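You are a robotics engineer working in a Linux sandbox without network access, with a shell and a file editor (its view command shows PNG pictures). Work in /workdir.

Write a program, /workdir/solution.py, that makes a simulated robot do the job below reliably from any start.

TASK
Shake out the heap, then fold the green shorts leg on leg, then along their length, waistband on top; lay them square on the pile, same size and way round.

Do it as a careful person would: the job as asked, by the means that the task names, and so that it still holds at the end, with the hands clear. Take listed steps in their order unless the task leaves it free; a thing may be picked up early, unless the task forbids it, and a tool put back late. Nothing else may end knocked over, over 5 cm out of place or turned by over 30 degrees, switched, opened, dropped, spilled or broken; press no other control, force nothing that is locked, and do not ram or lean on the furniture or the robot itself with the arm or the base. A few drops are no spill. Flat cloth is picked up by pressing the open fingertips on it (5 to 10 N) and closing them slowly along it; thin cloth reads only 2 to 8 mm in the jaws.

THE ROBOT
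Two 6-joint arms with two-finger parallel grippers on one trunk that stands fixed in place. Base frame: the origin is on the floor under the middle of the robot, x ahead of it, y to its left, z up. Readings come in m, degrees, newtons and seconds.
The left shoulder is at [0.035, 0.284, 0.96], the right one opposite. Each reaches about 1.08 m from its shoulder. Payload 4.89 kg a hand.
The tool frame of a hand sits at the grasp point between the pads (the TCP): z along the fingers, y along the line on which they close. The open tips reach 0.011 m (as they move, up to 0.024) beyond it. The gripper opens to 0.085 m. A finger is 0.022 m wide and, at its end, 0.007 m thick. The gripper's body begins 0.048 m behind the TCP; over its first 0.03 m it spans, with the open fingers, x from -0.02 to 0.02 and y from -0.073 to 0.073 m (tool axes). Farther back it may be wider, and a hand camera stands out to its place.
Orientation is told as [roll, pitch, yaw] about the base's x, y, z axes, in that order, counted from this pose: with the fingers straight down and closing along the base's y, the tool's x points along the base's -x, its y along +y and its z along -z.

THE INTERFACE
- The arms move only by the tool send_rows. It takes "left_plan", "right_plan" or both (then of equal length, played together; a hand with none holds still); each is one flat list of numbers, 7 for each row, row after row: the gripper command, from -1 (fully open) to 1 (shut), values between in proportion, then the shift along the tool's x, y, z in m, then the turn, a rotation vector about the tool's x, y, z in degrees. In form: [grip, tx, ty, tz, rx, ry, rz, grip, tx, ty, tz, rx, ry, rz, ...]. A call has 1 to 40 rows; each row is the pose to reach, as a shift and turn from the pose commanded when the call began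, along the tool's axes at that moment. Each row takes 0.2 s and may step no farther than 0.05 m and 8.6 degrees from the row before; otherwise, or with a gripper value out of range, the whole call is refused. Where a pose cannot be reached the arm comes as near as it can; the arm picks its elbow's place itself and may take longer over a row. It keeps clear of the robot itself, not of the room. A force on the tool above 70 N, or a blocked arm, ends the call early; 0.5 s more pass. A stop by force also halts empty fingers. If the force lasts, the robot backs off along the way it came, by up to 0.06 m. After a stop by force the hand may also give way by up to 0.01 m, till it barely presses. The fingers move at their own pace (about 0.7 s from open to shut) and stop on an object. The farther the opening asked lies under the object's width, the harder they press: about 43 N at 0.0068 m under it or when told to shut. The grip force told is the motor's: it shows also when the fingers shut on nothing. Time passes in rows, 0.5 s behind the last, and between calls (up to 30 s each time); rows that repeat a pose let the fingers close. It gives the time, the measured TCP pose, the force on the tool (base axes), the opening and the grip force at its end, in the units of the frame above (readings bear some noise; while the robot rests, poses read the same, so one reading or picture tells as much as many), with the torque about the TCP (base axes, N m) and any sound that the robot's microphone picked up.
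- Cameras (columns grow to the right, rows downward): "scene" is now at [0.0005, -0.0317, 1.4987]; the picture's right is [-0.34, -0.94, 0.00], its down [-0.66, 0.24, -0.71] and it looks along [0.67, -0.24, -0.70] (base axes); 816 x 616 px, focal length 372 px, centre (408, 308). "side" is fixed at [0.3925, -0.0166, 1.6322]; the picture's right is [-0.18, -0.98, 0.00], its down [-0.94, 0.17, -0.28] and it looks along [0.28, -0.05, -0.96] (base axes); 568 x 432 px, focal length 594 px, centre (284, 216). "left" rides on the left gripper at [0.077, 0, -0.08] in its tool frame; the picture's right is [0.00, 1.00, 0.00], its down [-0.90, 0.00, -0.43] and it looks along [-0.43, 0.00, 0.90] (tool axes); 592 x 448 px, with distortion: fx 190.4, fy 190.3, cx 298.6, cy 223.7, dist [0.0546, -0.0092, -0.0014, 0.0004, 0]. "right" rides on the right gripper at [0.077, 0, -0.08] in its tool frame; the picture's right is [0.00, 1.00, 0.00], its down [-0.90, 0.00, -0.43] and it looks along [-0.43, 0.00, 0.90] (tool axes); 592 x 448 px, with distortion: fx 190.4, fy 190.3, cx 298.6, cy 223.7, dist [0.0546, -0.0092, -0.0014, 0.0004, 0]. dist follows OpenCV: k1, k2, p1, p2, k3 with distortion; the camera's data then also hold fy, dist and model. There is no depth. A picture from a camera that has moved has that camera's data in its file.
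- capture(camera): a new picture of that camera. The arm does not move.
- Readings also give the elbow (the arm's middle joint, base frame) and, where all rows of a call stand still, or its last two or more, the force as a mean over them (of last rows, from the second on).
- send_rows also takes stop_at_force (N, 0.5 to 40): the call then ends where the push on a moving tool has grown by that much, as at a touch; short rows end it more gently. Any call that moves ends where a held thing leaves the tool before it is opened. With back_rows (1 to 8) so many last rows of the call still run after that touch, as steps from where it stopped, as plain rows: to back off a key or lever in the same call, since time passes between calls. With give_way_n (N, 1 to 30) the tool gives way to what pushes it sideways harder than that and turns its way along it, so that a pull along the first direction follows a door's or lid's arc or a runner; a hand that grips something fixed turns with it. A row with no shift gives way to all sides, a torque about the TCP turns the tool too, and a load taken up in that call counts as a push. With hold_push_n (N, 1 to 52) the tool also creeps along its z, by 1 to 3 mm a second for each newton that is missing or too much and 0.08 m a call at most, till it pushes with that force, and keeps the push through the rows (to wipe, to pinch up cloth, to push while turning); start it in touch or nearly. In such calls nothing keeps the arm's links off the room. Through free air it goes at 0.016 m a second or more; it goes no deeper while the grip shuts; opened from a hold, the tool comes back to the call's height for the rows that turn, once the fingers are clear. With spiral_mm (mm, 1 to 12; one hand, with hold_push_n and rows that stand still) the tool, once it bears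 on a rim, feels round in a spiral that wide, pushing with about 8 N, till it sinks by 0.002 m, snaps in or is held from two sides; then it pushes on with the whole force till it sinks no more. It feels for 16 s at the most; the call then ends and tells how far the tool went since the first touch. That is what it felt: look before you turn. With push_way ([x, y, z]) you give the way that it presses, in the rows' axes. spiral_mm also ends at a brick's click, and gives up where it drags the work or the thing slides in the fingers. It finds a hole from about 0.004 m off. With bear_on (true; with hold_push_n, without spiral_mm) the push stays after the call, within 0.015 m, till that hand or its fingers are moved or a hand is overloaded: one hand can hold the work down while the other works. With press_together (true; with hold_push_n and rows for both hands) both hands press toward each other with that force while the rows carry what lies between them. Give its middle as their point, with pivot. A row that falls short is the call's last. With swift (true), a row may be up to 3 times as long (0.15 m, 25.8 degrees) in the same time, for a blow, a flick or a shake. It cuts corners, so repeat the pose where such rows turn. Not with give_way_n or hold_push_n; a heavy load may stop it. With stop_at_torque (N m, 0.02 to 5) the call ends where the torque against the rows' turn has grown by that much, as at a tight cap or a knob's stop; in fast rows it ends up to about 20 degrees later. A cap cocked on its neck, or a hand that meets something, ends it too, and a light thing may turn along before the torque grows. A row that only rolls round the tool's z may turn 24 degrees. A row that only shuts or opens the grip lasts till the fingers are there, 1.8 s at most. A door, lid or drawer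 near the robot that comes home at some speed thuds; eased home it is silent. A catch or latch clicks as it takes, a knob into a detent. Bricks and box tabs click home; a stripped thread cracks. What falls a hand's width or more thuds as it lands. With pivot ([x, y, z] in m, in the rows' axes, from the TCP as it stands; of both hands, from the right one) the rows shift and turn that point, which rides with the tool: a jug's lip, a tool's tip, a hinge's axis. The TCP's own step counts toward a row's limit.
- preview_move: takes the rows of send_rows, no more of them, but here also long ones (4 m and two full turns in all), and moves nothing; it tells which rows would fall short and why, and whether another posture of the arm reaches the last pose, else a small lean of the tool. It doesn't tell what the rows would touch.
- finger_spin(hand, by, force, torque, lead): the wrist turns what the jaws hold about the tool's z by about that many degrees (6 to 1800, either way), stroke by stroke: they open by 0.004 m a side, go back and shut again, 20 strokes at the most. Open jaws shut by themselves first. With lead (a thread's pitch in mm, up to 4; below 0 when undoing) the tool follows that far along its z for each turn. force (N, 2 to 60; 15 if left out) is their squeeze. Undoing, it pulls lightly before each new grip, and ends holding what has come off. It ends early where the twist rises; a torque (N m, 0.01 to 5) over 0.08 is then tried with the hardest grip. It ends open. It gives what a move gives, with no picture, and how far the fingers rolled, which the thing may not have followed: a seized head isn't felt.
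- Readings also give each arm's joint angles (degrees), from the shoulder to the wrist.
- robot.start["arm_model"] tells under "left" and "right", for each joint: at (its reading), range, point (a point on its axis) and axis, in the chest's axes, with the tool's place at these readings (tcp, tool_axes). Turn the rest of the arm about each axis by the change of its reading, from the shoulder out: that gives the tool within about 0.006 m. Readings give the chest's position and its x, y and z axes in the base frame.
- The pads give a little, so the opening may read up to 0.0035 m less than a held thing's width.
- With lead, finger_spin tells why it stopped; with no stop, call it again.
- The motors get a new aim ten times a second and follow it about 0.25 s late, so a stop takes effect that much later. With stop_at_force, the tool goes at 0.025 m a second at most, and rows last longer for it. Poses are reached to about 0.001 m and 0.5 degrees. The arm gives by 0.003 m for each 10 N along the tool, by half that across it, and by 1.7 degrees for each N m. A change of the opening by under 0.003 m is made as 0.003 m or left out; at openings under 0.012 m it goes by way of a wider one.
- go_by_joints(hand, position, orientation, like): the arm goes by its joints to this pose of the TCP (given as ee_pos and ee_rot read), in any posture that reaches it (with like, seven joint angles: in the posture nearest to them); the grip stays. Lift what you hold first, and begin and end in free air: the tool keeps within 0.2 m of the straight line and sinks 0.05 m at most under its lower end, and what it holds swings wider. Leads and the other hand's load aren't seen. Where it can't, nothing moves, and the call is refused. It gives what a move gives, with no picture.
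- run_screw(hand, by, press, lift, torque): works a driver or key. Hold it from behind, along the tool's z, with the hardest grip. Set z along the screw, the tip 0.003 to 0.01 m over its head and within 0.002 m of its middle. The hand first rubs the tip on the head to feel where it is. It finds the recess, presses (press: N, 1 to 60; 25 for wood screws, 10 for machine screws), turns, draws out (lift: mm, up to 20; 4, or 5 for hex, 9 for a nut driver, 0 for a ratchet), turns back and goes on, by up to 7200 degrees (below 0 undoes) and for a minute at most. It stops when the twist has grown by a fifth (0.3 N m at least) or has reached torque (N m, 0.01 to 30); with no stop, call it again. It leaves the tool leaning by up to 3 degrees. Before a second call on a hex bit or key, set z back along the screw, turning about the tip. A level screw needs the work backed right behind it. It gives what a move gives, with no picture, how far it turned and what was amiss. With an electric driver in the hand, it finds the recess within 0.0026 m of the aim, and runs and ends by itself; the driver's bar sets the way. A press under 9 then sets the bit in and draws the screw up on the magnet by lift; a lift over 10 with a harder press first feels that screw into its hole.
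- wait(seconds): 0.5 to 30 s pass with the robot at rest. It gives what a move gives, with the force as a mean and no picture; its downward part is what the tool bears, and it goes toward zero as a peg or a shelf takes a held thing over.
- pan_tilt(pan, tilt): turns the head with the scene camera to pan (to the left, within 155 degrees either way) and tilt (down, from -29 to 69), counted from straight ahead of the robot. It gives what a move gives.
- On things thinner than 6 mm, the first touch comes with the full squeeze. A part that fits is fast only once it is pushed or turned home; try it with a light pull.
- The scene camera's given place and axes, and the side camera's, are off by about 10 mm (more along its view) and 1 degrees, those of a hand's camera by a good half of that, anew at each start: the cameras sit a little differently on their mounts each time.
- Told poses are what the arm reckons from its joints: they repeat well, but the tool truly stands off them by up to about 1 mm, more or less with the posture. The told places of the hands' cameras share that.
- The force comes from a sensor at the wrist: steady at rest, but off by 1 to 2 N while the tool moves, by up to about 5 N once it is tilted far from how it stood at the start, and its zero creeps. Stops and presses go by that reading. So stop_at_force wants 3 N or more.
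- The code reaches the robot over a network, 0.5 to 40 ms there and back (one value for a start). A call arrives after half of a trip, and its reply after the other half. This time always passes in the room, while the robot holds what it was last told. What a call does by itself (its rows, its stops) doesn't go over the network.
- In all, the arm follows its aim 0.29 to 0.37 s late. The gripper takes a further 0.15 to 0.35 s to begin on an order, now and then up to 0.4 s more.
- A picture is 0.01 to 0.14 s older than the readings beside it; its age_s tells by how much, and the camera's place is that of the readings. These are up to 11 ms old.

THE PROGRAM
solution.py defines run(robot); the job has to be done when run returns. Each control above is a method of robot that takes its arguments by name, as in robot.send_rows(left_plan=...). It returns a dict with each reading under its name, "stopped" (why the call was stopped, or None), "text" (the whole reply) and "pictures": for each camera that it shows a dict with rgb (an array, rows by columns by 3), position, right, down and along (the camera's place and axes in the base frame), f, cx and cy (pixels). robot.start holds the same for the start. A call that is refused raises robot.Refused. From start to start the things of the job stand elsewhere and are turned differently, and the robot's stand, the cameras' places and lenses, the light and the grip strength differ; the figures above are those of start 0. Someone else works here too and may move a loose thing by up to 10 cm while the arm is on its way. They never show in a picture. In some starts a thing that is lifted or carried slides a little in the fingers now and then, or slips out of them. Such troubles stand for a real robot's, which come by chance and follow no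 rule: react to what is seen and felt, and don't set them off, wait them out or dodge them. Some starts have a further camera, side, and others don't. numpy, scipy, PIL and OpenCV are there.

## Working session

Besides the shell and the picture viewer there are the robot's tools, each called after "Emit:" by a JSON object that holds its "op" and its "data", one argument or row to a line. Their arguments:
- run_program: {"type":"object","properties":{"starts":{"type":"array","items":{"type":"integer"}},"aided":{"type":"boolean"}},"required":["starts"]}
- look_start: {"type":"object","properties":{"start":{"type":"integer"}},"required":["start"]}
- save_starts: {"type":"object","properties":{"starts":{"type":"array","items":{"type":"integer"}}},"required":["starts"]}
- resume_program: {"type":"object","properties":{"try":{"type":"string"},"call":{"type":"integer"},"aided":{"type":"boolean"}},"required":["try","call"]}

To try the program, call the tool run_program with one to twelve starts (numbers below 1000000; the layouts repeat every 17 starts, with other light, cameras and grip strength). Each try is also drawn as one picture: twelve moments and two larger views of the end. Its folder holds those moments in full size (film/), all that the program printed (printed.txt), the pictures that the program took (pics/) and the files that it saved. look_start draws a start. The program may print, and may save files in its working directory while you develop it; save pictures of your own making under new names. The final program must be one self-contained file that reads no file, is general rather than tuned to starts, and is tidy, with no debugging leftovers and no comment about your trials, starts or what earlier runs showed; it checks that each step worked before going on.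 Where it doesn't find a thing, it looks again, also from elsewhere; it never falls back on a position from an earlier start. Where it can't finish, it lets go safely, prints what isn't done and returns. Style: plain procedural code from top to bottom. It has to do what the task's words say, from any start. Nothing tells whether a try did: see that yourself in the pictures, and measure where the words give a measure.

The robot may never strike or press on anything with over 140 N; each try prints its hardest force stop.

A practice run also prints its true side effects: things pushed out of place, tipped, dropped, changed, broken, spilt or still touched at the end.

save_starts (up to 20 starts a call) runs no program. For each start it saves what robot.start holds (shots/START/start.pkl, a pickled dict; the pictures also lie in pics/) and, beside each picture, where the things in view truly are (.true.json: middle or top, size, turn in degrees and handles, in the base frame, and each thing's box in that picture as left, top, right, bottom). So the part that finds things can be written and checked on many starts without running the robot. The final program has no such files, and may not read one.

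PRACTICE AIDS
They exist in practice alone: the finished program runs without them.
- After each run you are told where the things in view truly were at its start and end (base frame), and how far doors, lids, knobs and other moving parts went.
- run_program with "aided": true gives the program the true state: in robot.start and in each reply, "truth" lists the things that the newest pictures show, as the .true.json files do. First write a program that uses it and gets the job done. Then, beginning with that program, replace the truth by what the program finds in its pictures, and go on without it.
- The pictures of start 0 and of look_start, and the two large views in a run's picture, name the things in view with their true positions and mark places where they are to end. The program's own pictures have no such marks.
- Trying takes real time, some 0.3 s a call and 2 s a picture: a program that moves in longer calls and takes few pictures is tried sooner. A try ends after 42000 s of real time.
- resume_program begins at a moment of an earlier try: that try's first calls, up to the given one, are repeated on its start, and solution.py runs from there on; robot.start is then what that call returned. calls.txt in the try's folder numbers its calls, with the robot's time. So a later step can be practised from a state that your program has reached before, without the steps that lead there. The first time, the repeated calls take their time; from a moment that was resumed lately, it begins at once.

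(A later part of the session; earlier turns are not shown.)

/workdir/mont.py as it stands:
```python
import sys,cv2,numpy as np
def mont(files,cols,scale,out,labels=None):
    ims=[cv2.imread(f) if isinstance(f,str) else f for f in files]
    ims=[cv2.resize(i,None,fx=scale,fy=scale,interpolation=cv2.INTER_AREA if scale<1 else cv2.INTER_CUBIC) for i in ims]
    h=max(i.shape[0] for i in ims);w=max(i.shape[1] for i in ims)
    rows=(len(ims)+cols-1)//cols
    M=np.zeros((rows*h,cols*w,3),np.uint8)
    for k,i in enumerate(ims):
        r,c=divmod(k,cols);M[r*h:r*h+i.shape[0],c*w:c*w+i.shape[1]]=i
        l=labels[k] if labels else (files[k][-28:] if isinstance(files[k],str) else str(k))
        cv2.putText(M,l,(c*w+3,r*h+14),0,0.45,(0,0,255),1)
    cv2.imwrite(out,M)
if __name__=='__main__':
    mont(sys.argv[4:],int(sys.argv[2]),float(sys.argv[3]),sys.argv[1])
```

```bash
cd /workdir && ls runs | tail -30; cat tv.py; cat sk.py; cat crop.py; ls runs/020_start85
```

```text
018_start58
018_start60
018_start61
018_start63
018_start65
018_start67
019_start68
019_start69
019_start70
019_start71
019_start72
019_start74
019_start77
019_start78
019_start80
019_start81
019_start82
019_start84
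020_start100
020_start101
020_start85
020_start87
020_start89
020_start90
020_start92
020_start93
020_start95
020_start96
020_start97
020_start99
import sys,glob,pickle,cv2,numpy as np
sys.path.insert(0,'/workdir')
import solution as so
from mont import mont
# tv.py cols px run start:n,n : rectified top views (pile frame for stacked, else flat frame)
cols,size,run=int(sys.argv[1]),int(sys.argv[2]),sys.argv[3]
ims=[];lab=[]
for a in sys.argv[4:]:
    s,ns=a.split(':')
    for n in ns.split(','):
        pile=n.endswith('p');n=n.rstrip('p')
        f=glob.glob(f'runs/{run}_start{s}/snap_{int(n):02d}_*.pkl')[0]
        p=pickle.load(open(f,'rb'));S=p['S'];so.S.update(S);p=so.analyse(p,f.split('_')[3])
        if pile: fr=S['pile'];c=so.MIDDLE;half=.25;z=S['table']+.05
        else: fr=S['flat'];c=np.array([-.22,0]);half=.36;z=S['table']+.006
        m=np.linspace(half,-half,size)
        xy=so.to_base(fr,np.stack(np.meshgrid(m,m,indexing='ij'),-1)+c)
        im=so.sample(p,'rgb',xy,z)[...,::-1].astype(np.float32)
        g=np.median(im[so.sample(p,'green',xy,z)>.5]) if (so.sample(p,'green',xy,z)>.5).any() else 100
        im=np.clip(im*120/g,0,255).astype(np.uint8).copy()
        px=lambda uv:((half-(np.array(uv)-c))/(2*half)*(size-1))[...,::-1].round().astype(np.int32)
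        if pile: cv2.polylines(im,[px(so.PACK)],True,(0,0,255),1)
        t=p.get('truth')
        if t:
            for k,q in enumerate(t['own_corners']+[t['neck']]): cv2.circle(im,tuple(px(so.to_frame(fr,q[:2])).tolist()),3,[(255,0,0),(255,0,0),(0,255,255),(0,255,255),(255,0,255)][k],-1)
        ims.append(im);lab.append(s+' '+f.split('snap_')[1][:-4])
mont(ims,cols,1,'tmp/a.png',lab)
import sys,re,glob,pickle,numpy as np
sys.path.insert(0,'/workdir')
import solution as so
np.set_printoptions(precision=3,suppress=True,linewidth=220)
# sk.py run starts : true corners in the flat frame, from "see flat" on
for s in sys.argv[2].split(','):
    d=f'runs/{sys.argv[1]}_start{s}' if s.isdigit() else f'runs/{sys.argv[1]}_{s}'
    L=open(d+'/log.txt').read().split('\n')
    fr=pickle.load(open(sorted(glob.glob(d+'/snap_*'))[-1],'rb'))['S']['flat'];on=False
    print('==',s)
    for i,l in enumerate(L):
        if l.startswith(('[see flat','[layout')): on=l.startswith('[see flat') or 'resume' in l
        if l.startswith(('[pushed','[see heap')): on=False
        if on and l.startswith(('[see flat','[pinched','[folded','[see raw','[stroked','[see half','[holding')):
            m=re.match(r'\s+H (.*) W (.*) neck (.*) open (\S+) top (\S+)',L[i+1])
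            if not m: continue
            P=np.array(eval(m[1])+eval(m[2])+[eval(m[3])]);uv=np.c_[so.to_frame(fr,P[:,:2]),P[:,2]-.74]
            if l.startswith('[see flat') or not 'o' in dir(): o=[*np.argsort(-uv[:2,1]),*(2+np.argsort(-uv[2:4,1])),4]
            f=re.findall(r'f (\[.*?\])',l)
            print('%-10s'%l[1:9],' | '.join('%s %4d %4d %2d'%(n,*(uv[k]*1000).round()) for n,k in zip(('HL','HR','WL','WR','N'),o)),m[4],m[5],f[0],f[1])
import sys,glob,pickle,cv2,numpy as np
sys.path.insert(0,'/workdir')
import solution as so
from mont import mont
# crop.py cols px half run start:n,n : scene pictures cropped round the cloth, hand pictures whole
cols,size,half,run=int(sys.argv[1]),int(sys.argv[2]),int(sys.argv[3]),sys.argv[4]
ims=[];lab=[]
for a in sys.argv[5:]:
    s,ns=a.split(':')
    for n in ns.split(','):
        f=glob.glob(f'runs/{run}_start{s}/snap_{int(n):02d}_*.pkl')[0]
        p=pickle.load(open(f,'rb'));im=p['rgb'][...,::-1]
        if 'scene' in f:
            r=p['reading'];c=p['truth']['centre'] if p.get('truth') else (np.array(r['left_ee_pos'])+r['right_ee_pos'])/2
            c=so.project(p,np.array(c[:3]));h=half
        else: c=np.array([296,224]);h=224
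        im=cv2.resize(cv2.getRectSubPix(np.ascontiguousarray(im),(2*h,2*h),(float(c[0]),float(c[1]))),(size,size),interpolation=cv2.INTER_CUBIC)
        ims.append(im);lab.append(s+' '+f.split('snap_')[1][:-4])
mont(ims,cols,1,'tmp/a.png',lab)
calls.txt
film.png
log.txt
printed.txt
snap_01_left_layout.pkl
snap_02_right_layout.pkl
snap_03_scene_layout.pkl
snap_04_left_touched.pkl
snap_05_left_pile.pkl
snap_06_left_places.pkl
snap_07_right_pile.pkl
snap_08_scene_shaken.pkl
snap_09_right_hang.pkl
snap_10_right_hang.pkl
snap_11_scene_shaken.pkl
snap_12_left_hang.pkl
snap_13_scene_shaken.pkl
snap_14_scene_spread.pkl
snap_15_right_released.pkl
snap_16_left_released.pkl
snap_17_scene_shaken.pkl
snap_18_left_released.pkl
snap_19_scene_pinched.pkl
snap_20_left_released.pkl
snap_21_scene_see.pkl
snap_22_scene_stroked.pkl
snap_23_scene_stroked.pkl
snap_24_left_stroked.pkl
snap_25_scene_stroked.pkl
snap_26_left_see.pkl
snap_27_left_pushed.pkl
snap_28_left_stacking.pkl
snap_29_scene_stacking.pkl
snap_30_scene_stretched.pkl
snap_31_scene_pack.pkl
snap_32_left_released.pkl
snap_33_scene_released.pkl
snap_34_left_see.pkl
snap_35_left_pushed.pkl
solution.py
```

```bash
cd /workdir && cat mock3.py; cat pl.py
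```

```text
"""Kinematic stand-in with drawn pictures: checks crashes, row limits, reach, arm gap."""
import sys,copy,pickle,glob,importlib,io,os,collections
import numpy as np,cv2
from scipy.spatial.transform import Rotation as Rot
sys.path.insert(0,'/workdir')
import solution as so
from solution import S,to_base,way
RUN={0:'006_start0',1:'006_start1',2:'006_start2',3:'006_start3',4:'006_start4',5:'006_start5',6:'006_start6',7:'006_start7',8:'006_start8',9:'006_start9',10:'007_start27',11:'006_start11',12:'007_start29',13:'007_start30',14:'007_start31',15:'006_start15',16:'007_start33'}
FLAT=np.array([[0,.195],[0,-.195],[.275,-.277],[.46,-.29],[.475,-.02],[.27,0],[.475,.02],[.46,.29],[.275,.277]])*[-1,1]
HEAP=np.array([[-.13,0],[-.02,-.13],[.11,-.08],[.06,.12],[-.05,.07]])
u,v=np.meshgrid(np.arange(592),np.arange(448))
RAYS=cv2.undistortPoints(np.stack([u,v],-1).reshape(-1,1,2).astype(np.float32),np.array([[190.4,0,298.6],[0,190.3,223.7],[0,0,1]]),np.array([0.0546,-0.0092,-0.0014,0.0004,0])).reshape(448,592,2)
np.set_printoptions(precision=2,suppress=True)
class Mock:
    class Refused(Exception): pass
    def __init__(s,i):
        s.start=pickle.load(open(f'/workdir/shots/{i}/start.pkl','rb'))
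        s.r=copy.deepcopy(s.start); s.r['pictures']={};s.calls=0;s.stage='survey';s.bad=collections.defaultdict(float)
        s.real=[pickle.load(open(glob.glob(f'/workdir/runs/{RUN[i]}/snap_0%d_*'%k)[0],'rb')) for k in (1,2,3)]
        s.lean=collections.defaultdict(float);s.shape=None;s.seam=None
    def send_rows(s,left_plan=None,right_plan=None,swift=False,**kw):
        s.calls+=1;s.r['stopped']=None
        for h,pl in (('left',left_plan),('right',right_plan)):
            if pl is None: continue
            a=np.reshape(pl,(-1,7));assert 1<=len(a)<=40
            p0=np.array(s.r[h+'_ee_pos']);R0=Rot.from_euler('xyz',s.r[h+'_ee_rot'],degrees=True).as_matrix()@so.DOWN;lp,lR=p0,R0
            for row in a:
                assert -1<=row[0]<=1
                p=p0+R0@row[1:4];R=R0@Rot.from_rotvec(row[4:],degrees=True).as_matrix();k=3 if swift else 1
                assert np.linalg.norm(p-lp)<=0.05*k and np.degrees(Rot.from_matrix(lR.T@R).magnitude())<=8.6*k,(s.stage,np.linalg.norm(p-lp))
                lp,lR=p,R
                if 'stop_at_force' in kw and p[2]<.752: p[2]=.751;s.r['stopped']='force'
                s.r[h+'_ee_pos']=list(p.round(4));s.r[h+'_ee_rot']=list(Rot.from_matrix(R@so.DOWN).as_euler('xyz',degrees=True).round(1))
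                old=S['reading'];S['reading']=s.r;ps=so.pose_of(h);room=so.posture(h,ps)[0];S['reading']=old
                if room<-.004 and room<s.bad.get((s.stage,h),(0,))[0]: s.bad[s.stage,h]=(round(float(room),3),ps.round(2).tolist())
                if s.r['stopped']: break
            s.r[h+'_gripper_width']=max((1-row[0])/2*0.085,0.004)
            s.lean[s.stage,h]=max(s.lean[s.stage,h],np.hypot(*ps[4:]))
        s.r['time']+=len(a)*0.2+0.5
        return copy.deepcopy(s.r)
    def pan_tilt(s,pan,tilt): return copy.deepcopy(s.r)
    def capture(s,camera):
        if s.real: return {'pictures':{camera:s.real.pop(0)}}
        if camera=='scene':
            p=dict(s.start['pictures']['left']);p.update(position=np.array([0,0,1.5]),right=np.array([0,-1.,0]),down=np.array([-.707,0,-.707]),along=np.array([.707,0,-.707]))
        else:
            R=Rot.from_euler('xyz',s.r[camera+'_ee_rot'],degrees=True).as_matrix()@so.DOWN
            p=dict(s.start['pictures'][camera]);p.update(position=np.array(s.r[camera+'_ee_pos'])+R@[.077,0,-.08],right=R@[0,1,0],down=R@[-.9026,0,-.4305],along=R@[-.4305,0,.9026])
        d=p['along']+RAYS[...,:1]*p['right']+RAYS[...,1:]*p['down'];d[...,2]=np.minimum(d[...,2],-1e-3)
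        im=np.zeros((448,592,3),np.float32)+[200,170,118]
        for poly,z,seam in ((s.shape,.746,s.seam),(to_base(s.pile,so.PACK),.78,None)):
            if poly is None: continue
            xy=p['position'][:2]+d[...,:2]*((z-p['position'][2])/d[...,2:])
            m=np.zeros((2000,2000),np.float32);px=lambda q:((q+[0,1])*1000).round().astype(np.int32)
            cv2.fillPoly(m,[px(poly)],1);k=np.ones_like(m)
            if seam is not None: cv2.line(k,*map(tuple,px(seam).tolist()),.85,3)
            q=((xy+[0,1])*1000).astype(np.float32)
            a=cv2.remap(m,q[...,0],q[...,1],1)[...,None];im=im*(1-a)+a*np.array([70,115,80])*cv2.remap(k,q[...,0],q[...,1],1)[...,None]
        p['rgb']=im.astype(np.uint8)
        return {'pictures':{camera:p}}
COL={'spread':(200,200,200),'lay_flat':(0,160,0),'fold_leg_on_leg':(255,0,0)};IMS=[]
HALF=FLAT[[1,2,3,4,5]];HALF=np.vstack([HALF,[0,0]])
def trial(i,variant,seed=0,verbose=False):
    importlib.reload(so);global S;S=so.S
    m=Mock(i);rng=np.random.default_rng(seed+100*i);last={'n':0};times=collections.Counter();shapes=[];piles=[];gaps=collections.defaultdict(lambda:1)
    def log(t):
        if verbose or t.startswith(('trouble','gaps','short','stacking')): print("   ",m.stage," ".join(t.split())[:330])
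        if t.startswith('pushed'):
            m.pile=m.pile+np.r_[np.array(t[8:-1].split(),float),0];piles.append(m.pile.copy())
    so.log=log;so.keep=lambda *a:None;so.dev_begin=lambda:S.update(abort=0,variant=variant,test=False);so.dev_waist=lambda e,r:e;so.dev_corners=lambda c:0
    so.hanging=lambda f,t:(np.array([rng.choice([-.08,.08])]),np.array([0.6 if m.stage=="take_lowest_point" else rng.choice([.28,.45,.6])]))
    ft=so.find_things
    def find_things(*a):
        m.pile,heap=ft(*a);m.shape=heap+HEAP;return m.pile.copy(),heap
    so.find_things=find_things
    bp=so.best_place
    def best_place(*a):
        f,c=bp(*a)
        if m.stage=='take_lowest_point': m.shape=to_base(f,[[-.03,0],[.1,-.07],[.25,-.05],[.25,.05],[.1,.07]]);m.seam=None
        return f,c
    so.best_place=best_place
    rt=so.route
    def route(*a):
        rows=rt(*a)
        if rows: gaps[m.stage]=min(gaps[m.stage],*[so.arm_gap(r) for r in rows])
        return rows
    so.route=route
    def wrap(name,after,before=None):
        fn=getattr(so,name)
        def w(*a):
            if before: before()
            old=m.stage;m.stage=name;t=m.r['time'];r=fn(*a);m.stage=old;times[name]+=round(m.r['time']-t)
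            after(r)
            if name in COL: shapes.append((COL[name],m.shape))
            return r
        setattr(so,name,w)
    def spread():
        last['n']+=1;f=S['flat']
        if last['n']<3:
            side=rng.choice([-1,1]);m.shape=to_base(f,[[-.02,side*.1],[-.2,side*.24],[-.4,side*.2],[-.4,-side*.2],[-.25,-side*.15]]);m.seam=None;return
        f=np.r_[to_base(f,[rng.uniform(-.08,-.01),rng.uniform(-.03,.03)]),f[2]+rng.uniform(-12,12)]
        m.shape=to_base(f,[[0,.19],[0,-.19],[-.25,-.23],[-.33,0],[-.25,.23]]);m.seam=to_base(f,[[-.034,.2],[-.034,-.2]])
    def flat(_,k=.29): f=S['flat'];m.shape=to_base(f,np.c_[FLAT[:,0],np.clip(FLAT[:,1],-k,k)]);m.seam=to_base(f,[[-.034,.2],[-.034,-.2]])
    def half(_): m.shape=to_base(S['flat'],HALF);m.seam=None
    def gone(_): m.shape=None
    def none(r): pass
    for n,a in (('survey',none),('open_up',none),('take_lowest_point',none),('lay_flat',lambda _:flat(_,.22)),('stroke_outward',flat),('fold_leg_on_leg',half),('slide_pile',none),('bring_pile_near',none),('fold_onto_pile',gone)): wrap(n,a)
    wrap('spread',none,spread)
    m.stage='look'
    inj=os.environ.get('INJ')
    if inj:
        name,k=inj.split(':');fn0=getattr(so,name);cnt=[0]
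        so.dev_begin=lambda:S.update(abort=1e9,variant=variant,test=False)
        def bad(*a,**kw):
            r=fn0(*a,**kw);cnt[0]+=1
            if cnt[0]==int(k): raise so.Trouble('injected')
            return r
        setattr(so,name,bad)
        def down(_): m.shape=S['shorts']+HEAP;m.seam=None;last['n']=0
        wrap('let_go',down)
    so.run(m)
    print(i,'t',round(m.r['time']),'calls',m.calls,list(times.values()),'flat',S['flat'].round(2),'aside %.2f'%np.linalg.norm(S['aside']),'offset',S['offset'].round(2),'gaps',{k[:8]:round(float(g),2) for k,g in gaps.items() if g<.05})
    for k,b in m.bad.items():
        if b[0]<-.015: print('      ',k,b)
    im=np.full((270,340,3),255,np.uint8);px=lambda q:np.c_[(1.1-q[:,1])*200,(1.35-q[:,0])*200].astype(np.int32)
    for n,o in S['edges']: cv2.polylines(im,[px(np.array([n*o+2*n[::-1]*[1,-1],n*o-2*n[::-1]*[1,-1]]))],False,(0,0,255))
    cv2.fillPoly(im,[px(to_base(S['pile'],so.PACK))],(0,100,0))
    for p in piles[:-1]: cv2.polylines(im,[px(to_base(p,so.MIDDLE+so.BOARD*[[1,1],[1,-1],[-1,-1],[-1,1]]))],True,(0,200,255))
    for c,q in shapes: cv2.polylines(im,[px(q)],True,c)
    for h in so.HANDS: cv2.circle(im,tuple(px(so.BASE[h][None])[0].tolist()),200,(150,200,200))
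    cv2.putText(im,str(i),(5,15),0,.5,(0,0,0));IMS.append(im)
if __name__=='__main__':
    for i in map(int,sys.argv[1].split(',')):
        for vv in sys.argv[2].split(','): trial(i,getattr(so,vv,vv),int(sys.argv[3]) if len(sys.argv)>3 else 0,len(sys.argv)>4)
    from mont import mont
    mont(IMS,5,1,'tmp/a.png')
import sys,re
# pl.py run starts : one line of events per start
for s in sys.argv[2].split(','):
    out=[];L=open(f'runs/{sys.argv[1]}_start{s}/log.txt').read().split('\n')
    for i,l in enumerate(L):
        m=re.match(r'\[(.*)\] real (\d+) t ([\d.]+).*?w ([\d.-]+).*w ([\d.-]+)',l)
        if m:
            t=m[1];o=re.search(r'open ([\d.]+)',L[i+1])
            if t in('at','shaken','released') or t.startswith(('survey','touched','edge','gaps','stop stopped in row','pile ','camera','places','fold plan','stacking')):continue
            if t=='pinched': t='P(%.0f,%.0f)'%(float(m[4])*1e3,float(m[5])*1e3)
            if t.startswith('close'): t=t[:10]
            if t.startswith('see'): t='\n   %s t%.0f #%s %s'%(t,float(m[3]),n,o[1] if o else '')
            out.append(t.replace('the tool','').replace('  ',' ')[:70]);real=m[2]
        elif l.startswith('    snap'): n=l.split()[1]
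    print('==',s,'real',real,'; '.join(out))
```

```bash
cd /workdir && for s in 85 92 99 87 89 90; do ls runs/020_start$s | grep snap | sed 's/snap_//; s/.pkl//' | tr '\n' ' ' | cut -c150-; echo; done; python tv.py 4 400 020 85:20,24,26,32p 92:20
```

```text
11_scene_shaken 12_left_hang 13_scene_shaken 14_scene_spread 15_right_released 16_left_released 17_scene_shaken 18_left_released 19_scene_pinched 20_left_released 21_scene_see 22_scene_stroked 23_scene_stroked 24_left_stroked 25_scene_stroked 26_left_see 27_left_pushed 28_left_stacking 29_scene_stacking 30_scene_stretched 31_scene_pack 32_left_released 33_scene_released 34_left_see 35_left_pushed 

11_scene_shaken 12_left_hang 13_scene_shaken 14_scene_spread 15_right_released 16_left_released 17_scene_shaken 18_left_released 19_scene_pinched 20_left_released 21_scene_see 22_scene_stroked 23_scene_stroked 24_left_stroked 25_left_stroked 26_left_stroked 27_left_stroked 28_left_trouble 29_right_pile 30_left_pile 31_right_pile 32_left_pile 33_left_trouble 34_left_pushed 

11_scene_shaken 12_left_hang 13_scene_shaken 14_scene_spread 15_right_released 16_left_released 17_scene_shaken 18_left_released 19_scene_pinched 20_left_released 21_scene_see 22_scene_stroked 23_scene_stroked 24_left_stroked 25_left_stroked 26_left_stroked 27_left_stroked 28_left_trouble 29_left_pushed 

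 11_scene_shaken 12_left_hang 13_scene_shaken 14_scene_spread 15_left_released 16_left_released 17_scene_shaken 18_left_released 19_scene_see 20_scene_stroked 21_left_stroked 22_scene_pinched 23_left_released 24_scene_see 25_scene_stroked 26_scene_stroked 27_left_stroked 28_left_stroked 29_scene_stroked 30_left_see 31_left_pushed 32_left_stacking 33_left_stacking 34_scene_stacking 35_scene_stretched 36_scene_pack 37_left_released 38_scene_released 39_left_see 40_left_pushed 

n 11_left_hang 12_scene_shaken 13_scene_spread 14_right_released 15_left_released 16_scene_shaken 17_left_released 18_scene_pinched 19_left_released 20_scene_see 21_scene_stroked 22_scene_stroked 23_left_stroked 24_scene_stroked 25_left_see 26_left_pushed 27_left_stacking 28_scene_stacking 29_scene_stretched 30_scene_pack 31_left_released 32_scene_released 33_left_trouble 34_left_pushed 

 11_scene_shaken 12_left_hang 13_scene_shaken 14_scene_spread 15_left_released 16_scene_shaken 17_scene_spread 18_left_released 19_scene_shaken 20_scene_spread 21_right_released 22_left_released 23_scene_shaken 24_left_released 25_scene_pinched 26_left_released 27_scene_holding 28_scene_holding 29_scene_holding 30_left_ironed 31_left_ironed 32_left_ironed 33_left_ironed 34_left_trouble 35_left_pushed 
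```

View /workdir/tmp/a.png

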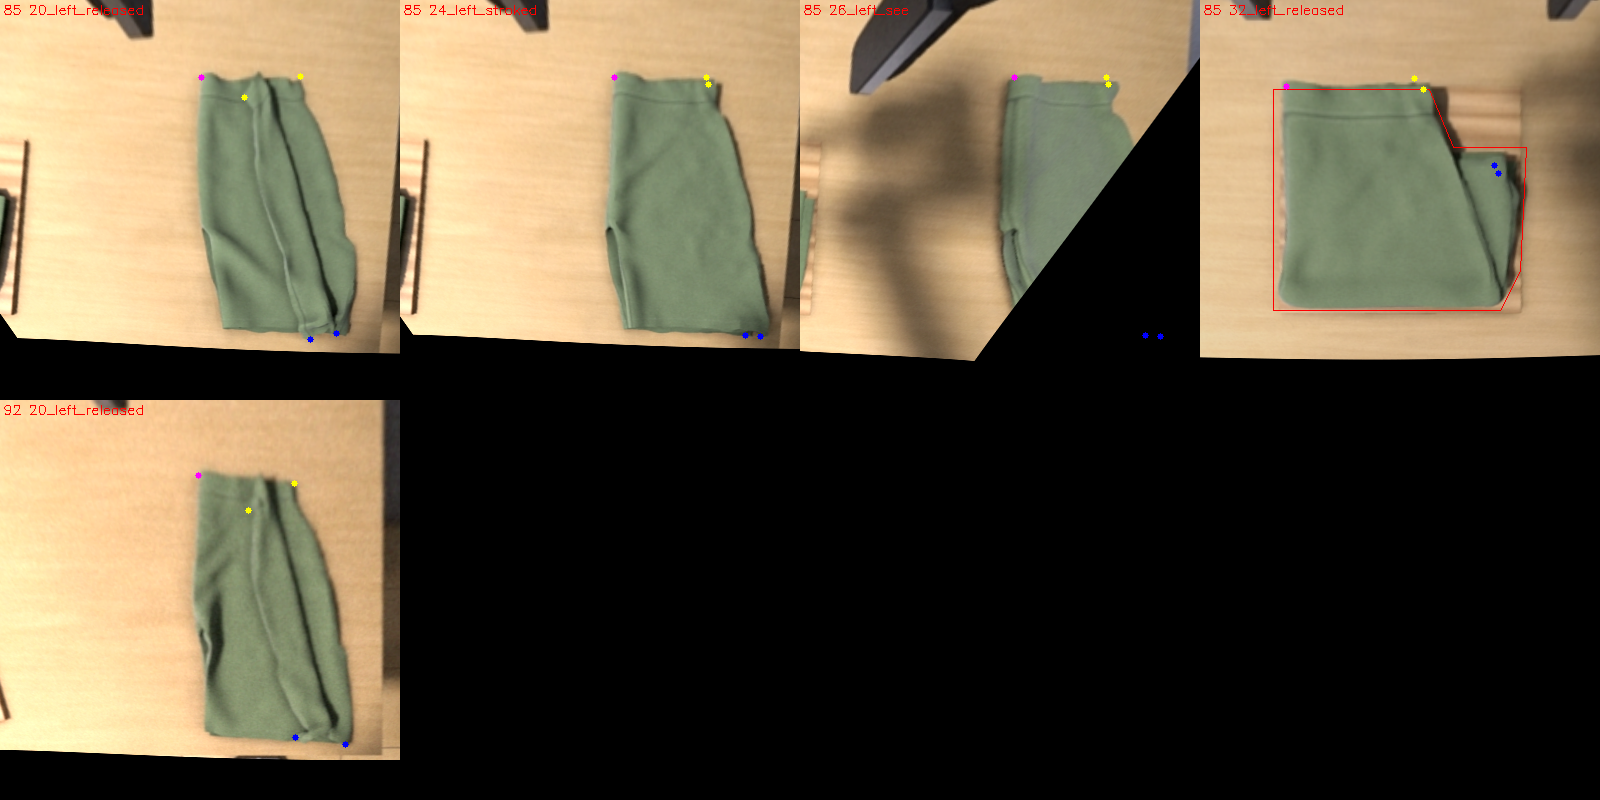

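```bash
cd /workdir && python sk.py 020 85,92,99,87,89,90,93,95,97 | cut -c1-200
```

```text
== 85
see flat   HL -473  280 12 | HR -461 -244 23 | WL  -16  171  1 | WR    2 -184  2 | N   -3    3  2 0.91 0.768 [0.0, 0.1, -0.9] [-0.1, -0.2, 0.2]
pinched]   HL -458  282  4 | HR -461 -244 23 | WL  -18  166  4 | WR    3 -181  4 | N   -4    5  2 0.89 0.768 [-0.1, -0.5, 7.4] [-2.0, -0.6, 10.4]
folded]    HL -461 -198 12 | HR -460 -246 22 | WL  -45  -86 10 | WR    3 -181  3 | N    1   -2  9 0.46 0.79 [-1.4, -1.2, -0.2] [1.6, 1.0, 0.9]
see raw]   HL -471 -199 11 | HR -460 -246 21 | WL  -35  -80 14 | WR    3 -181  3 | N    1   -2  8 0.47 0.779 [0.3, -0.4, -0.9] [-0.3, 0.2, -0.1]
stroked    HL -466 -288 12 | HR -464 -263 12 | WL  -24 -148 45 | WR    3 -181  3 | N   -2   -3 10 0.47 0.789 [-0.2, 0.2, -0.3] [-0.2, -0.1, 0.2]
stroked    HL -467 -288 10 | HR -464 -263 13 | WL  -12 -197 26 | WR    0 -192  2 | N    2  -25 21 0.47 0.771 [-0.4, 0.2, -0.4] [0.4, 0.2, 0.6]
stroked    HL -467 -289  9 | HR -464 -263 13 | WL  -12 -197 26 | WR    0 -192  2 | N    2  -26 22 0.47 0.77 [-0.1, 0.5, -0.3] [0.0, -0.3, 0.2]
see half   HL -467 -289  9 | HR -464 -263 13 | WL  -12 -197 26 | WR    0 -192  2 | N    2  -26 22 0.47 0.77 [0.185 0.26  0.266] [0.0, -0.7, -0.8]
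== 92
see flat   HL -471  278 28 | HR -485 -270 16 | WL  -11  183  2 | WR  -11 -176  1 | N   -1   11  2 0.91 0.779 [-0.2, -0.7, -0.4] [0.0, 0.5, -0.5]
pinched]   HL -448  295 15 | HR -481 -260 17 | WL  -16  173  2 | WR   -9 -170  3 | N    2   16  2 0.88 0.769 [-3.2, 0.5, 6.3] [1.0, 1.1, 10.4]
folded]    HL -449 -169 15 | HR -480 -261 17 | WL  -62  -96  9 | WR   -9 -171  2 | N    5    0 17 0.46 0.782 [-1.0, -0.5, 0.2] [0.9, 1.6, -0.3]
see raw]   HL -468 -173 22 | HR -480 -262 17 | WL  -58  -88  9 | WR   -9 -171  2 | N    5    2 16 0.46 0.782 [-0.5, -0.4, -0.3] [-0.5, 0.3, -0.2]
stroked    HL -470 -341 10 | HR -488 -291 12 | WL  -43 -179 44 | WR  -15 -175  2 | N  -17  -18 25 0.5 0.784 [-0.3, -0.8, -0.7] [0.2, -0.1, -1.2]
stroked    HL -489 -325 11 | HR -497 -274 13 | WL  -42 -283 30 | WR  -23 -269  1 | N   23 -120 24 0.5 0.773 [-0.2, -0.6, -0.7] [-0.1, 0.4, -1.5]
stroked    HL  172 -364 -724 | HR   35 -376 -701 | WL -130 -524 -733 | WR -174 -565 -725 | N -228 -563 -736 0.33 0.077 [-0.6, -0.4, -0.8] [-0.1, 0.1, -1.0]
== 99
see flat   HL -484  280 16 | HR -456 -287 -43 | WL  -14  180  1 | WR   -9 -182  1 | N   -7   -3  2 0.93 0.767 [-0.5, 0.4, -0.3] [0.2, 0.5, -0.6]
pinched]   HL -468  279 16 | HR -464 -277 -34 | WL  -26  165  1 | WR   -7 -176  1 | N   -4    2  2 0.89 0.765 [-2.5, 0.2, 6.8] [5.2, -2.5, 7.8]
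folded]    HL -459 -250 10 | HR -454 -288 -47 | WL  -52 -107 11 | WR  -10 -176  1 | N  -20    2  9 0.44 0.786 [-0.9, 0.1, -0.2] [1.0, 1.8, 0.7]
see raw]   HL -465 -255 -1 | HR -452 -287 -49 | WL  -47 -101 13 | WR  -12 -176  1 | N  -21    2  7 0.44 0.782 [0.0, -0.1, -0.7] [0.2, 0.6, -0.5]
stroked    HL -447 -342 12 | HR -452 -288 -49 | WL  -51  -98 13 | WR  -13 -176  1 | N  -21    2  7 0.45 0.783 [0.4, -0.3, 0.0] [-1.0, 0.2, -1.2]
stroked    HL -446 -352 -14 | HR -450 -281 -55 | WL  -28 -231 27 | WR  -14 -204  1 | N   -6  -53 26 0.49 0.769 [-0.2, 0.1, -0.5] [-0.9, 1.2, -1.0]
stroked    HL -288 -322 -326 | HR -461 -354 -162 | WL  -23 -302 27 | WR  -26 -270  1 | N  -70 -185 61 0.24 0.803 [0.2, 0.1, -1.0] [-0.6, 0.1, -1.2]
== 87
see flat   HL -491  170 12 | HR -482 -280  4 | WL  -12  188  6 | WR  -14 -162  2 | N  -11   16  2 0.83 0.772 [-1.1, 0.7, 0.1] [-0.4, 0.4, -0.1]
stroked    HL -483  293 15 | HR -482 -280  4 | WL  -12  189  6 | WR  -14 -162  2 | N  -11   16  2 0.91 0.762 [-1.0, 2.3, 0.6] [-0.1, 0.3, 0.0]
stroked    HL -483  293 15 | HR -482 -280  4 | WL  -12  189  6 | WR  -14 -162  2 | N  -11   16  2 0.91 0.762 [-0.1, 1.7, 0.0] [-0.1, 0.5, 0.1]
see flat   HL -483  293 15 | HR -482 -280  4 | WL  -12  189  6 | WR  -14 -162  2 | N  -11   16  2 0.91 0.762 [-0.7, -0.2, 0.1] [-0.3, 0.0, 0.2]
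pinched]   HL -462  299 17 | HR -481 -280  4 | WL  -23  176  7 | WR  -14 -161  4 | N  -12   17  2 0.89 0.766 [-1.8, -0.4, 7.6] [3.1, -1.2, 7.7]
folded]    HL -450 -182 14 | HR -481 -287  5 | WL  -44  -74 14 | WR  -13 -161  4 | N  -15   22  4 0.47 0.781 [-1.9, -0.4, 0.7] [1.8, 2.8, 1.6]
see raw]   HL -464 -191 19 | HR -481 -287  5 | WL  -40  -74 22 | WR  -13 -161  4 | N  -16   22  3 0.47 0.78 [0.2, 0.1, 0.6] [-0.5, 0.4, 0.1]
stroked    HL -460 -325  3 | HR -482 -296 -5 | WL  -28 -216 26 | WR  -17 -173  1 | N  -18  -52 27 0.51 0.809 [-0.2, 0.6, 0.7] [0.0, 1.6, -0.6]
stroked    HL -443 -417  8 | HR -470 -362 -27 | WL  -32 -226 17 | WR  -35 -176  2 | N  -60  -58 27 0.47 0.782 [0.5, 0.4, 0.9] [0.1, 1.1, 0.1]
stroked    HL -444 -417  8 | HR -469 -362 -27 | WL  -43 -269  1 | WR  -34 -214  1 | N  -35 -105 24 0.47 0.779 [-0.9, 0.9, 1.1] [-0.3, 1.0, -0.7]
see half   HL -444 -417  8 | HR -469 -362 -27 | WL  -43 -269  1 | WR  -34 -214  1 | N  -35 -105 24 0.47 0.779 [0.189 0.265 0.283] [-0.4, 0.0, 0.7]
== 89
see flat   HL -472  286 16 | HR -456 -280 16 | WL   -9  184  5 | WR    1 -175  1 | N    7    3  1 0.92 0.768 [0.3, -0.2, -0.1] [0.2, -0.2, 0.0]
pinched]   HL -455  289 12 | HR -453 -278 17 | WL  -20  167  4 | WR    1 -170  1 | N    7    8  2 0.9 0.768 [-0.9, 0.4, 6.5] [1.9, -1.6, 8.0]
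folded]    HL -441 -187  8 | HR -453 -283 16 | WL  -38  -86 13 | WR    1 -170  1 | N    8    5  3 0.5 0.778 [-1.0, 0.0, -0.2] [-0.2, 2.5, 0.5]
see raw]   HL -455 -186 18 | HR -453 -283 16 | WL  -27  -82 22 | WR    1 -170  1 | N    8    5  2 0.5 0.778 [-0.7, -0.3, -0.2] [0.0, 0.3, -0.4]
stroked    HL -437 -174 19 | HR -453 -283 16 | WL  -18 -122 34 | WR    1 -170  1 | N    8    5  2 0.5 0.774 [0.1, -0.1, -0.2] [-0.3, 0.8, -0.2]
stroked    HL -433 -367 10 | HR -437 -358 -22 | WL  -33 -153 35 | WR   -8 -181  1 | N  -28   -8 11 0.48 0.775 [-0.2, -0.2, 0.2] [-0.8, 0.8, -0.1]
stroked    HL -433 -368  9 | HR -436 -357 -22 | WL  -16 -207  4 | WR   -6 -199  1 | N  -16 -105 32 0.44 0.782 [0.2, 0.0, -0.2] [-0.6, 0.4, 0.2]
see half   HL -433 -368  9 | HR -436 -357 -22 | WL  -16 -207  4 | WR   -6 -199  1 | N  -16 -105 32 0.44 0.782 [0.17 0.26 0.27] [-0.5, -0.2, -0.1]
== 90
see flat   HL -467  295 14 | HR -480 -257 11 | WL    1  178  4 | WR  -14 -159  2 | N   -3   15  2 0.89 0.771 [0.5, 0.6, 0.1] [0.1, 0.3, -0.2]
pinched]   HL -454  296 13 | HR -479 -256 11 | WL  -10  162  4 | WR  -13 -158  2 | N   -2   16  2 0.88 0.771 [0.1, 0.2, 7.5] [2.9, -0.1, 8.6]
folded]    HL -457 -194 19 | HR -477 -262 10 | WL  -38  -96 11 | WR  -13 -158  2 | N   -5   12 13 0.45 0.782 [-0.3, 0.2, 0.6] [1.1, 0.4, 0.6]
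see raw]   HL -470 -188 15 | HR -477 -262 11 | WL  -31  -97 21 | WR  -13 -158  2 | N   -5   13 12 0.45 0.778 [0.7, 0.5, 0.4] [0.3, 0.2, -0.1]
holding]   HL -469 -185 15 | HR -477 -262 11 | WL  -31  -96 22 | WR  -14 -158  2 | N   -6   15 12 0.46 0.777 [0.5, -0.2, 1.9] [0.7, -0.4, -0.2]
holding]   HL -444 -225 17 | HR -496 -301 11 | WL  -32 -287 30 | WR  -24 -321  2 | N    5 -191 36 0.42 0.785 [0.5, 0.3, 0.9] [0.8, -0.2, 0.3]
holding]   HL -380 -364 -169 | HR -460 -376 -80 | WL  -30 -282 30 | WR  -17 -317  2 | N  -20 -178 37 0.38 0.779 [0.4, 0.4, 0.4] [0.8, 0.4, -0.2]
== 93
see flat   HL -475  262 16 | HR -486 -201 17 | WL  -12  172  5 | WR  -17 -163  2 | N   -5   12  3 0.86 0.78 [0.1, -0.8, 0.8] [0.2, -0.1, 0.4]
stroked    HL -475  262 16 | HR -473 -279  2 | WL  -13  170  4 | WR  -18 -164  2 | N   -6   12  4 0.89 0.765 [0.2, -0.4, 0.3] [-0.7, 0.0, 0.4]
stroked    HL -467  234 16 | HR -462 -333  1 | WL  -26  130  5 | WR  -29 -204  3 | N  -15  -25  5 0.89 0.811 [0.3, -0.8, 0.6] [0.0, 0.9, -0.4]
see flat   HL -464  221 16 | HR -457 -358  1 | WL  -26   95  4 | WR  -47 -237  3 | N  -24  -59  5 0.87 0.788 [0.1, -0.6, 0.3] [-0.1, 0.6, 0.5]
pinched]   HL -447  222  8 | HR -457 -358  2 | WL  -37   79  3 | WR  -45 -232  3 | N  -21  -56  5 0.86 0.785 [-1.1, 0.0, 8.3] [-0.3, -1.4, 9.4]
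folded]    HL -464 -323 12 | HR -470 -367  0 | WL  -77 -181 13 | WR  -44 -231  3 | N  -33  -92 30 0.44 0.783 [0.3, -0.3, 0.9] [0.2, 2.0, 3.6]
see raw]   HL -472 -320 17 | HR -470 -367  1 | WL  -68 -171 19 | WR  -44 -231  3 | N  -32  -90 29 0.44 0.785 [0.7, -0.5, -0.2] [-0.8, 0.2, -0.3]
holding]   HL -472 -319 17 | HR -470 -367  1 | WL  -68 -171 19 | WR  -44 -231  3 | N  -33  -90 28 0.44 0.785 [-0.5, -1.3, -0.3] [0.5, -0.2, 0.3]
holding]   HL   42 -372 -718 | HR  -86 -347 -710 | WL -288 -531 -704 | WR -411 -481 -702 | N -345 -598 -737 0.36 0.079 [-0.2, -1.5, -0.3] [-0.5, 0.7, 0.9]
holding]   HL   42 -372 -718 | HR  -86 -347 -710 | WL -288 -531 -704 | WR -411 -481 -702 | N -345 -598 -737 0.36 0.079 [-0.6, -1.8, -0.1] [-0.5, 0.6, 1.0]
== 95
see flat   HL -484  275  6 | HR -480 -201 25 | WL  -14  176  1 | WR  -19 -169  1 | N    8   -5  2 0.84 0.782 [0.0, 0.0, -0.2] [-0.2, 0.4, 0.2]
stroked    HL -484  275  6 | HR -468 -289 19 | WL  -13  176  1 | WR  -19 -168  1 | N    6   -5  2 0.92 0.771 [-0.2, 0.2, 0.6] [-0.1, -0.2, -0.2]
stroked    HL -484  275  6 | HR -468 -289 19 | WL  -13  176  1 | WR  -19 -168  1 | N    6   -5  2 0.93 0.771 [-0.2, -0.3, -0.1] [-0.4, -0.9, 0.1]
see flat   HL -484  275  6 | HR -468 -289 19 | WL  -13  176  1 | WR  -19 -168  1 | N    6   -5  2 0.93 0.771 [0.2, -0.1, 0.1] [0.2, 0.0, -0.9]
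pinched]   HL -464  277  5 | HR -464 -285 20 | WL  -22  164  1 | WR  -15 -157  1 | N   11    7  2 0.9 0.771 [-1.6, -1.9, 7.0] [2.0, 0.9, 7.2]
folded]    HL -460 -238 10 | HR -462 -295 18 | WL  -40 -118 14 | WR  -15 -157  1 | N    6   -3 13 0.46 0.781 [-0.8, -0.7, 0.0] [-0.3, 1.5, 1.2]
see raw]   HL -467 -237 11 | HR -462 -295 16 | WL  -36 -118 19 | WR  -15 -158  1 | N    6   -3 12 0.46 0.779 [0.6, -0.6, -0.2] [0.2, 0.6, -0.8]
holding]   HL -466 -236 10 | HR -462 -295 16 | WL  -36 -118 19 | WR  -15 -158  1 | N    5   -3 14 0.47 0.778 [0.6, 0.0, 0.8] [0.2, -0.8, 0.7]
holding]   HL -468 -339 -58 | HR -450 -312 -59 | WL  -55 -257 37 | WR  -25 -249  3 | N    1 -165 45 0.42 0.79 [1.1, -1.3, 0.1] [0.1, 0.1, 0.2]
holding]   HL -220 -408 -237 | HR -242 -382 -215 | WL  -61 -258 36 | WR  -30 -237  1 | N  -59 -164 42 0.27 0.79 [0.9, -1.1, 0.5] [0.2, 1.0, -0.2]
== 97
see flat   HL -476  287  1 | HR -473 -277 25 | WL  -12  183  1 | WR  -14 -165  8 | N    8   -1  1 0.92 0.772 [0.5, 0.4, -0.5] [0.3, -0.7, -0.4]
pinched]   HL -459  293  7 | HR -466 -271 24 | WL  -26  164  1 | WR  -12 -157  8 | N   11   10  1 0.89 0.771 [-1.4, 0.4, 6.8] [1.1, -1.3, 5.6]
folded]    HL -441 -194 17 | HR -465 -272 25 | WL  -21  -95 19 | WR  -12 -158  8 | N   16    2  2 0.47 0.787 [-0.8, 0.5, -0.7] [1.6, 0.5, 0.1]
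see raw]   HL -445 -209 22 | HR -464 -272 25 | WL  -19  -92 16 | WR  -12 -158  8 | N   16    2  1 0.48 0.778 [0.0, -0.7, -0.6] [0.4, -0.2, -0.2]
stroked    HL -444 -298 12 | HR -469 -275 19 | WL  -27 -143 34 | WR  -11 -165  6 | N   16   -7 11 0.49 0.777 [-0.2, 0.1, 0.0] [-0.2, 0.5, 0.0]
stroked    HL -439 -309 -5 | HR -467 -281 18 | WL  -27 -143 34 | WR  -11 -165  6 | N   16   -8 12 0.5 0.774 [-0.2, 0.2, -0.4] [0.2, 0.7, 0.0]
stroked    HL -466 -289  0 | HR -485 -252 17 | WL  -19 -259 31 | WR  -17 -271  1 | N   41 -183 36 0.46 0.811 [0.1, 0.5, -0.4] [0.1, 0.3, -0.3]
see half   HL -467 -288  0 | HR -485 -252 17 | WL  -19 -258 33 | WR  -17 -271  1 | N   53 -151 20 0.49 0.777 [0.165 0.279 0.306] [0.2, 0.1, -0.6]
```

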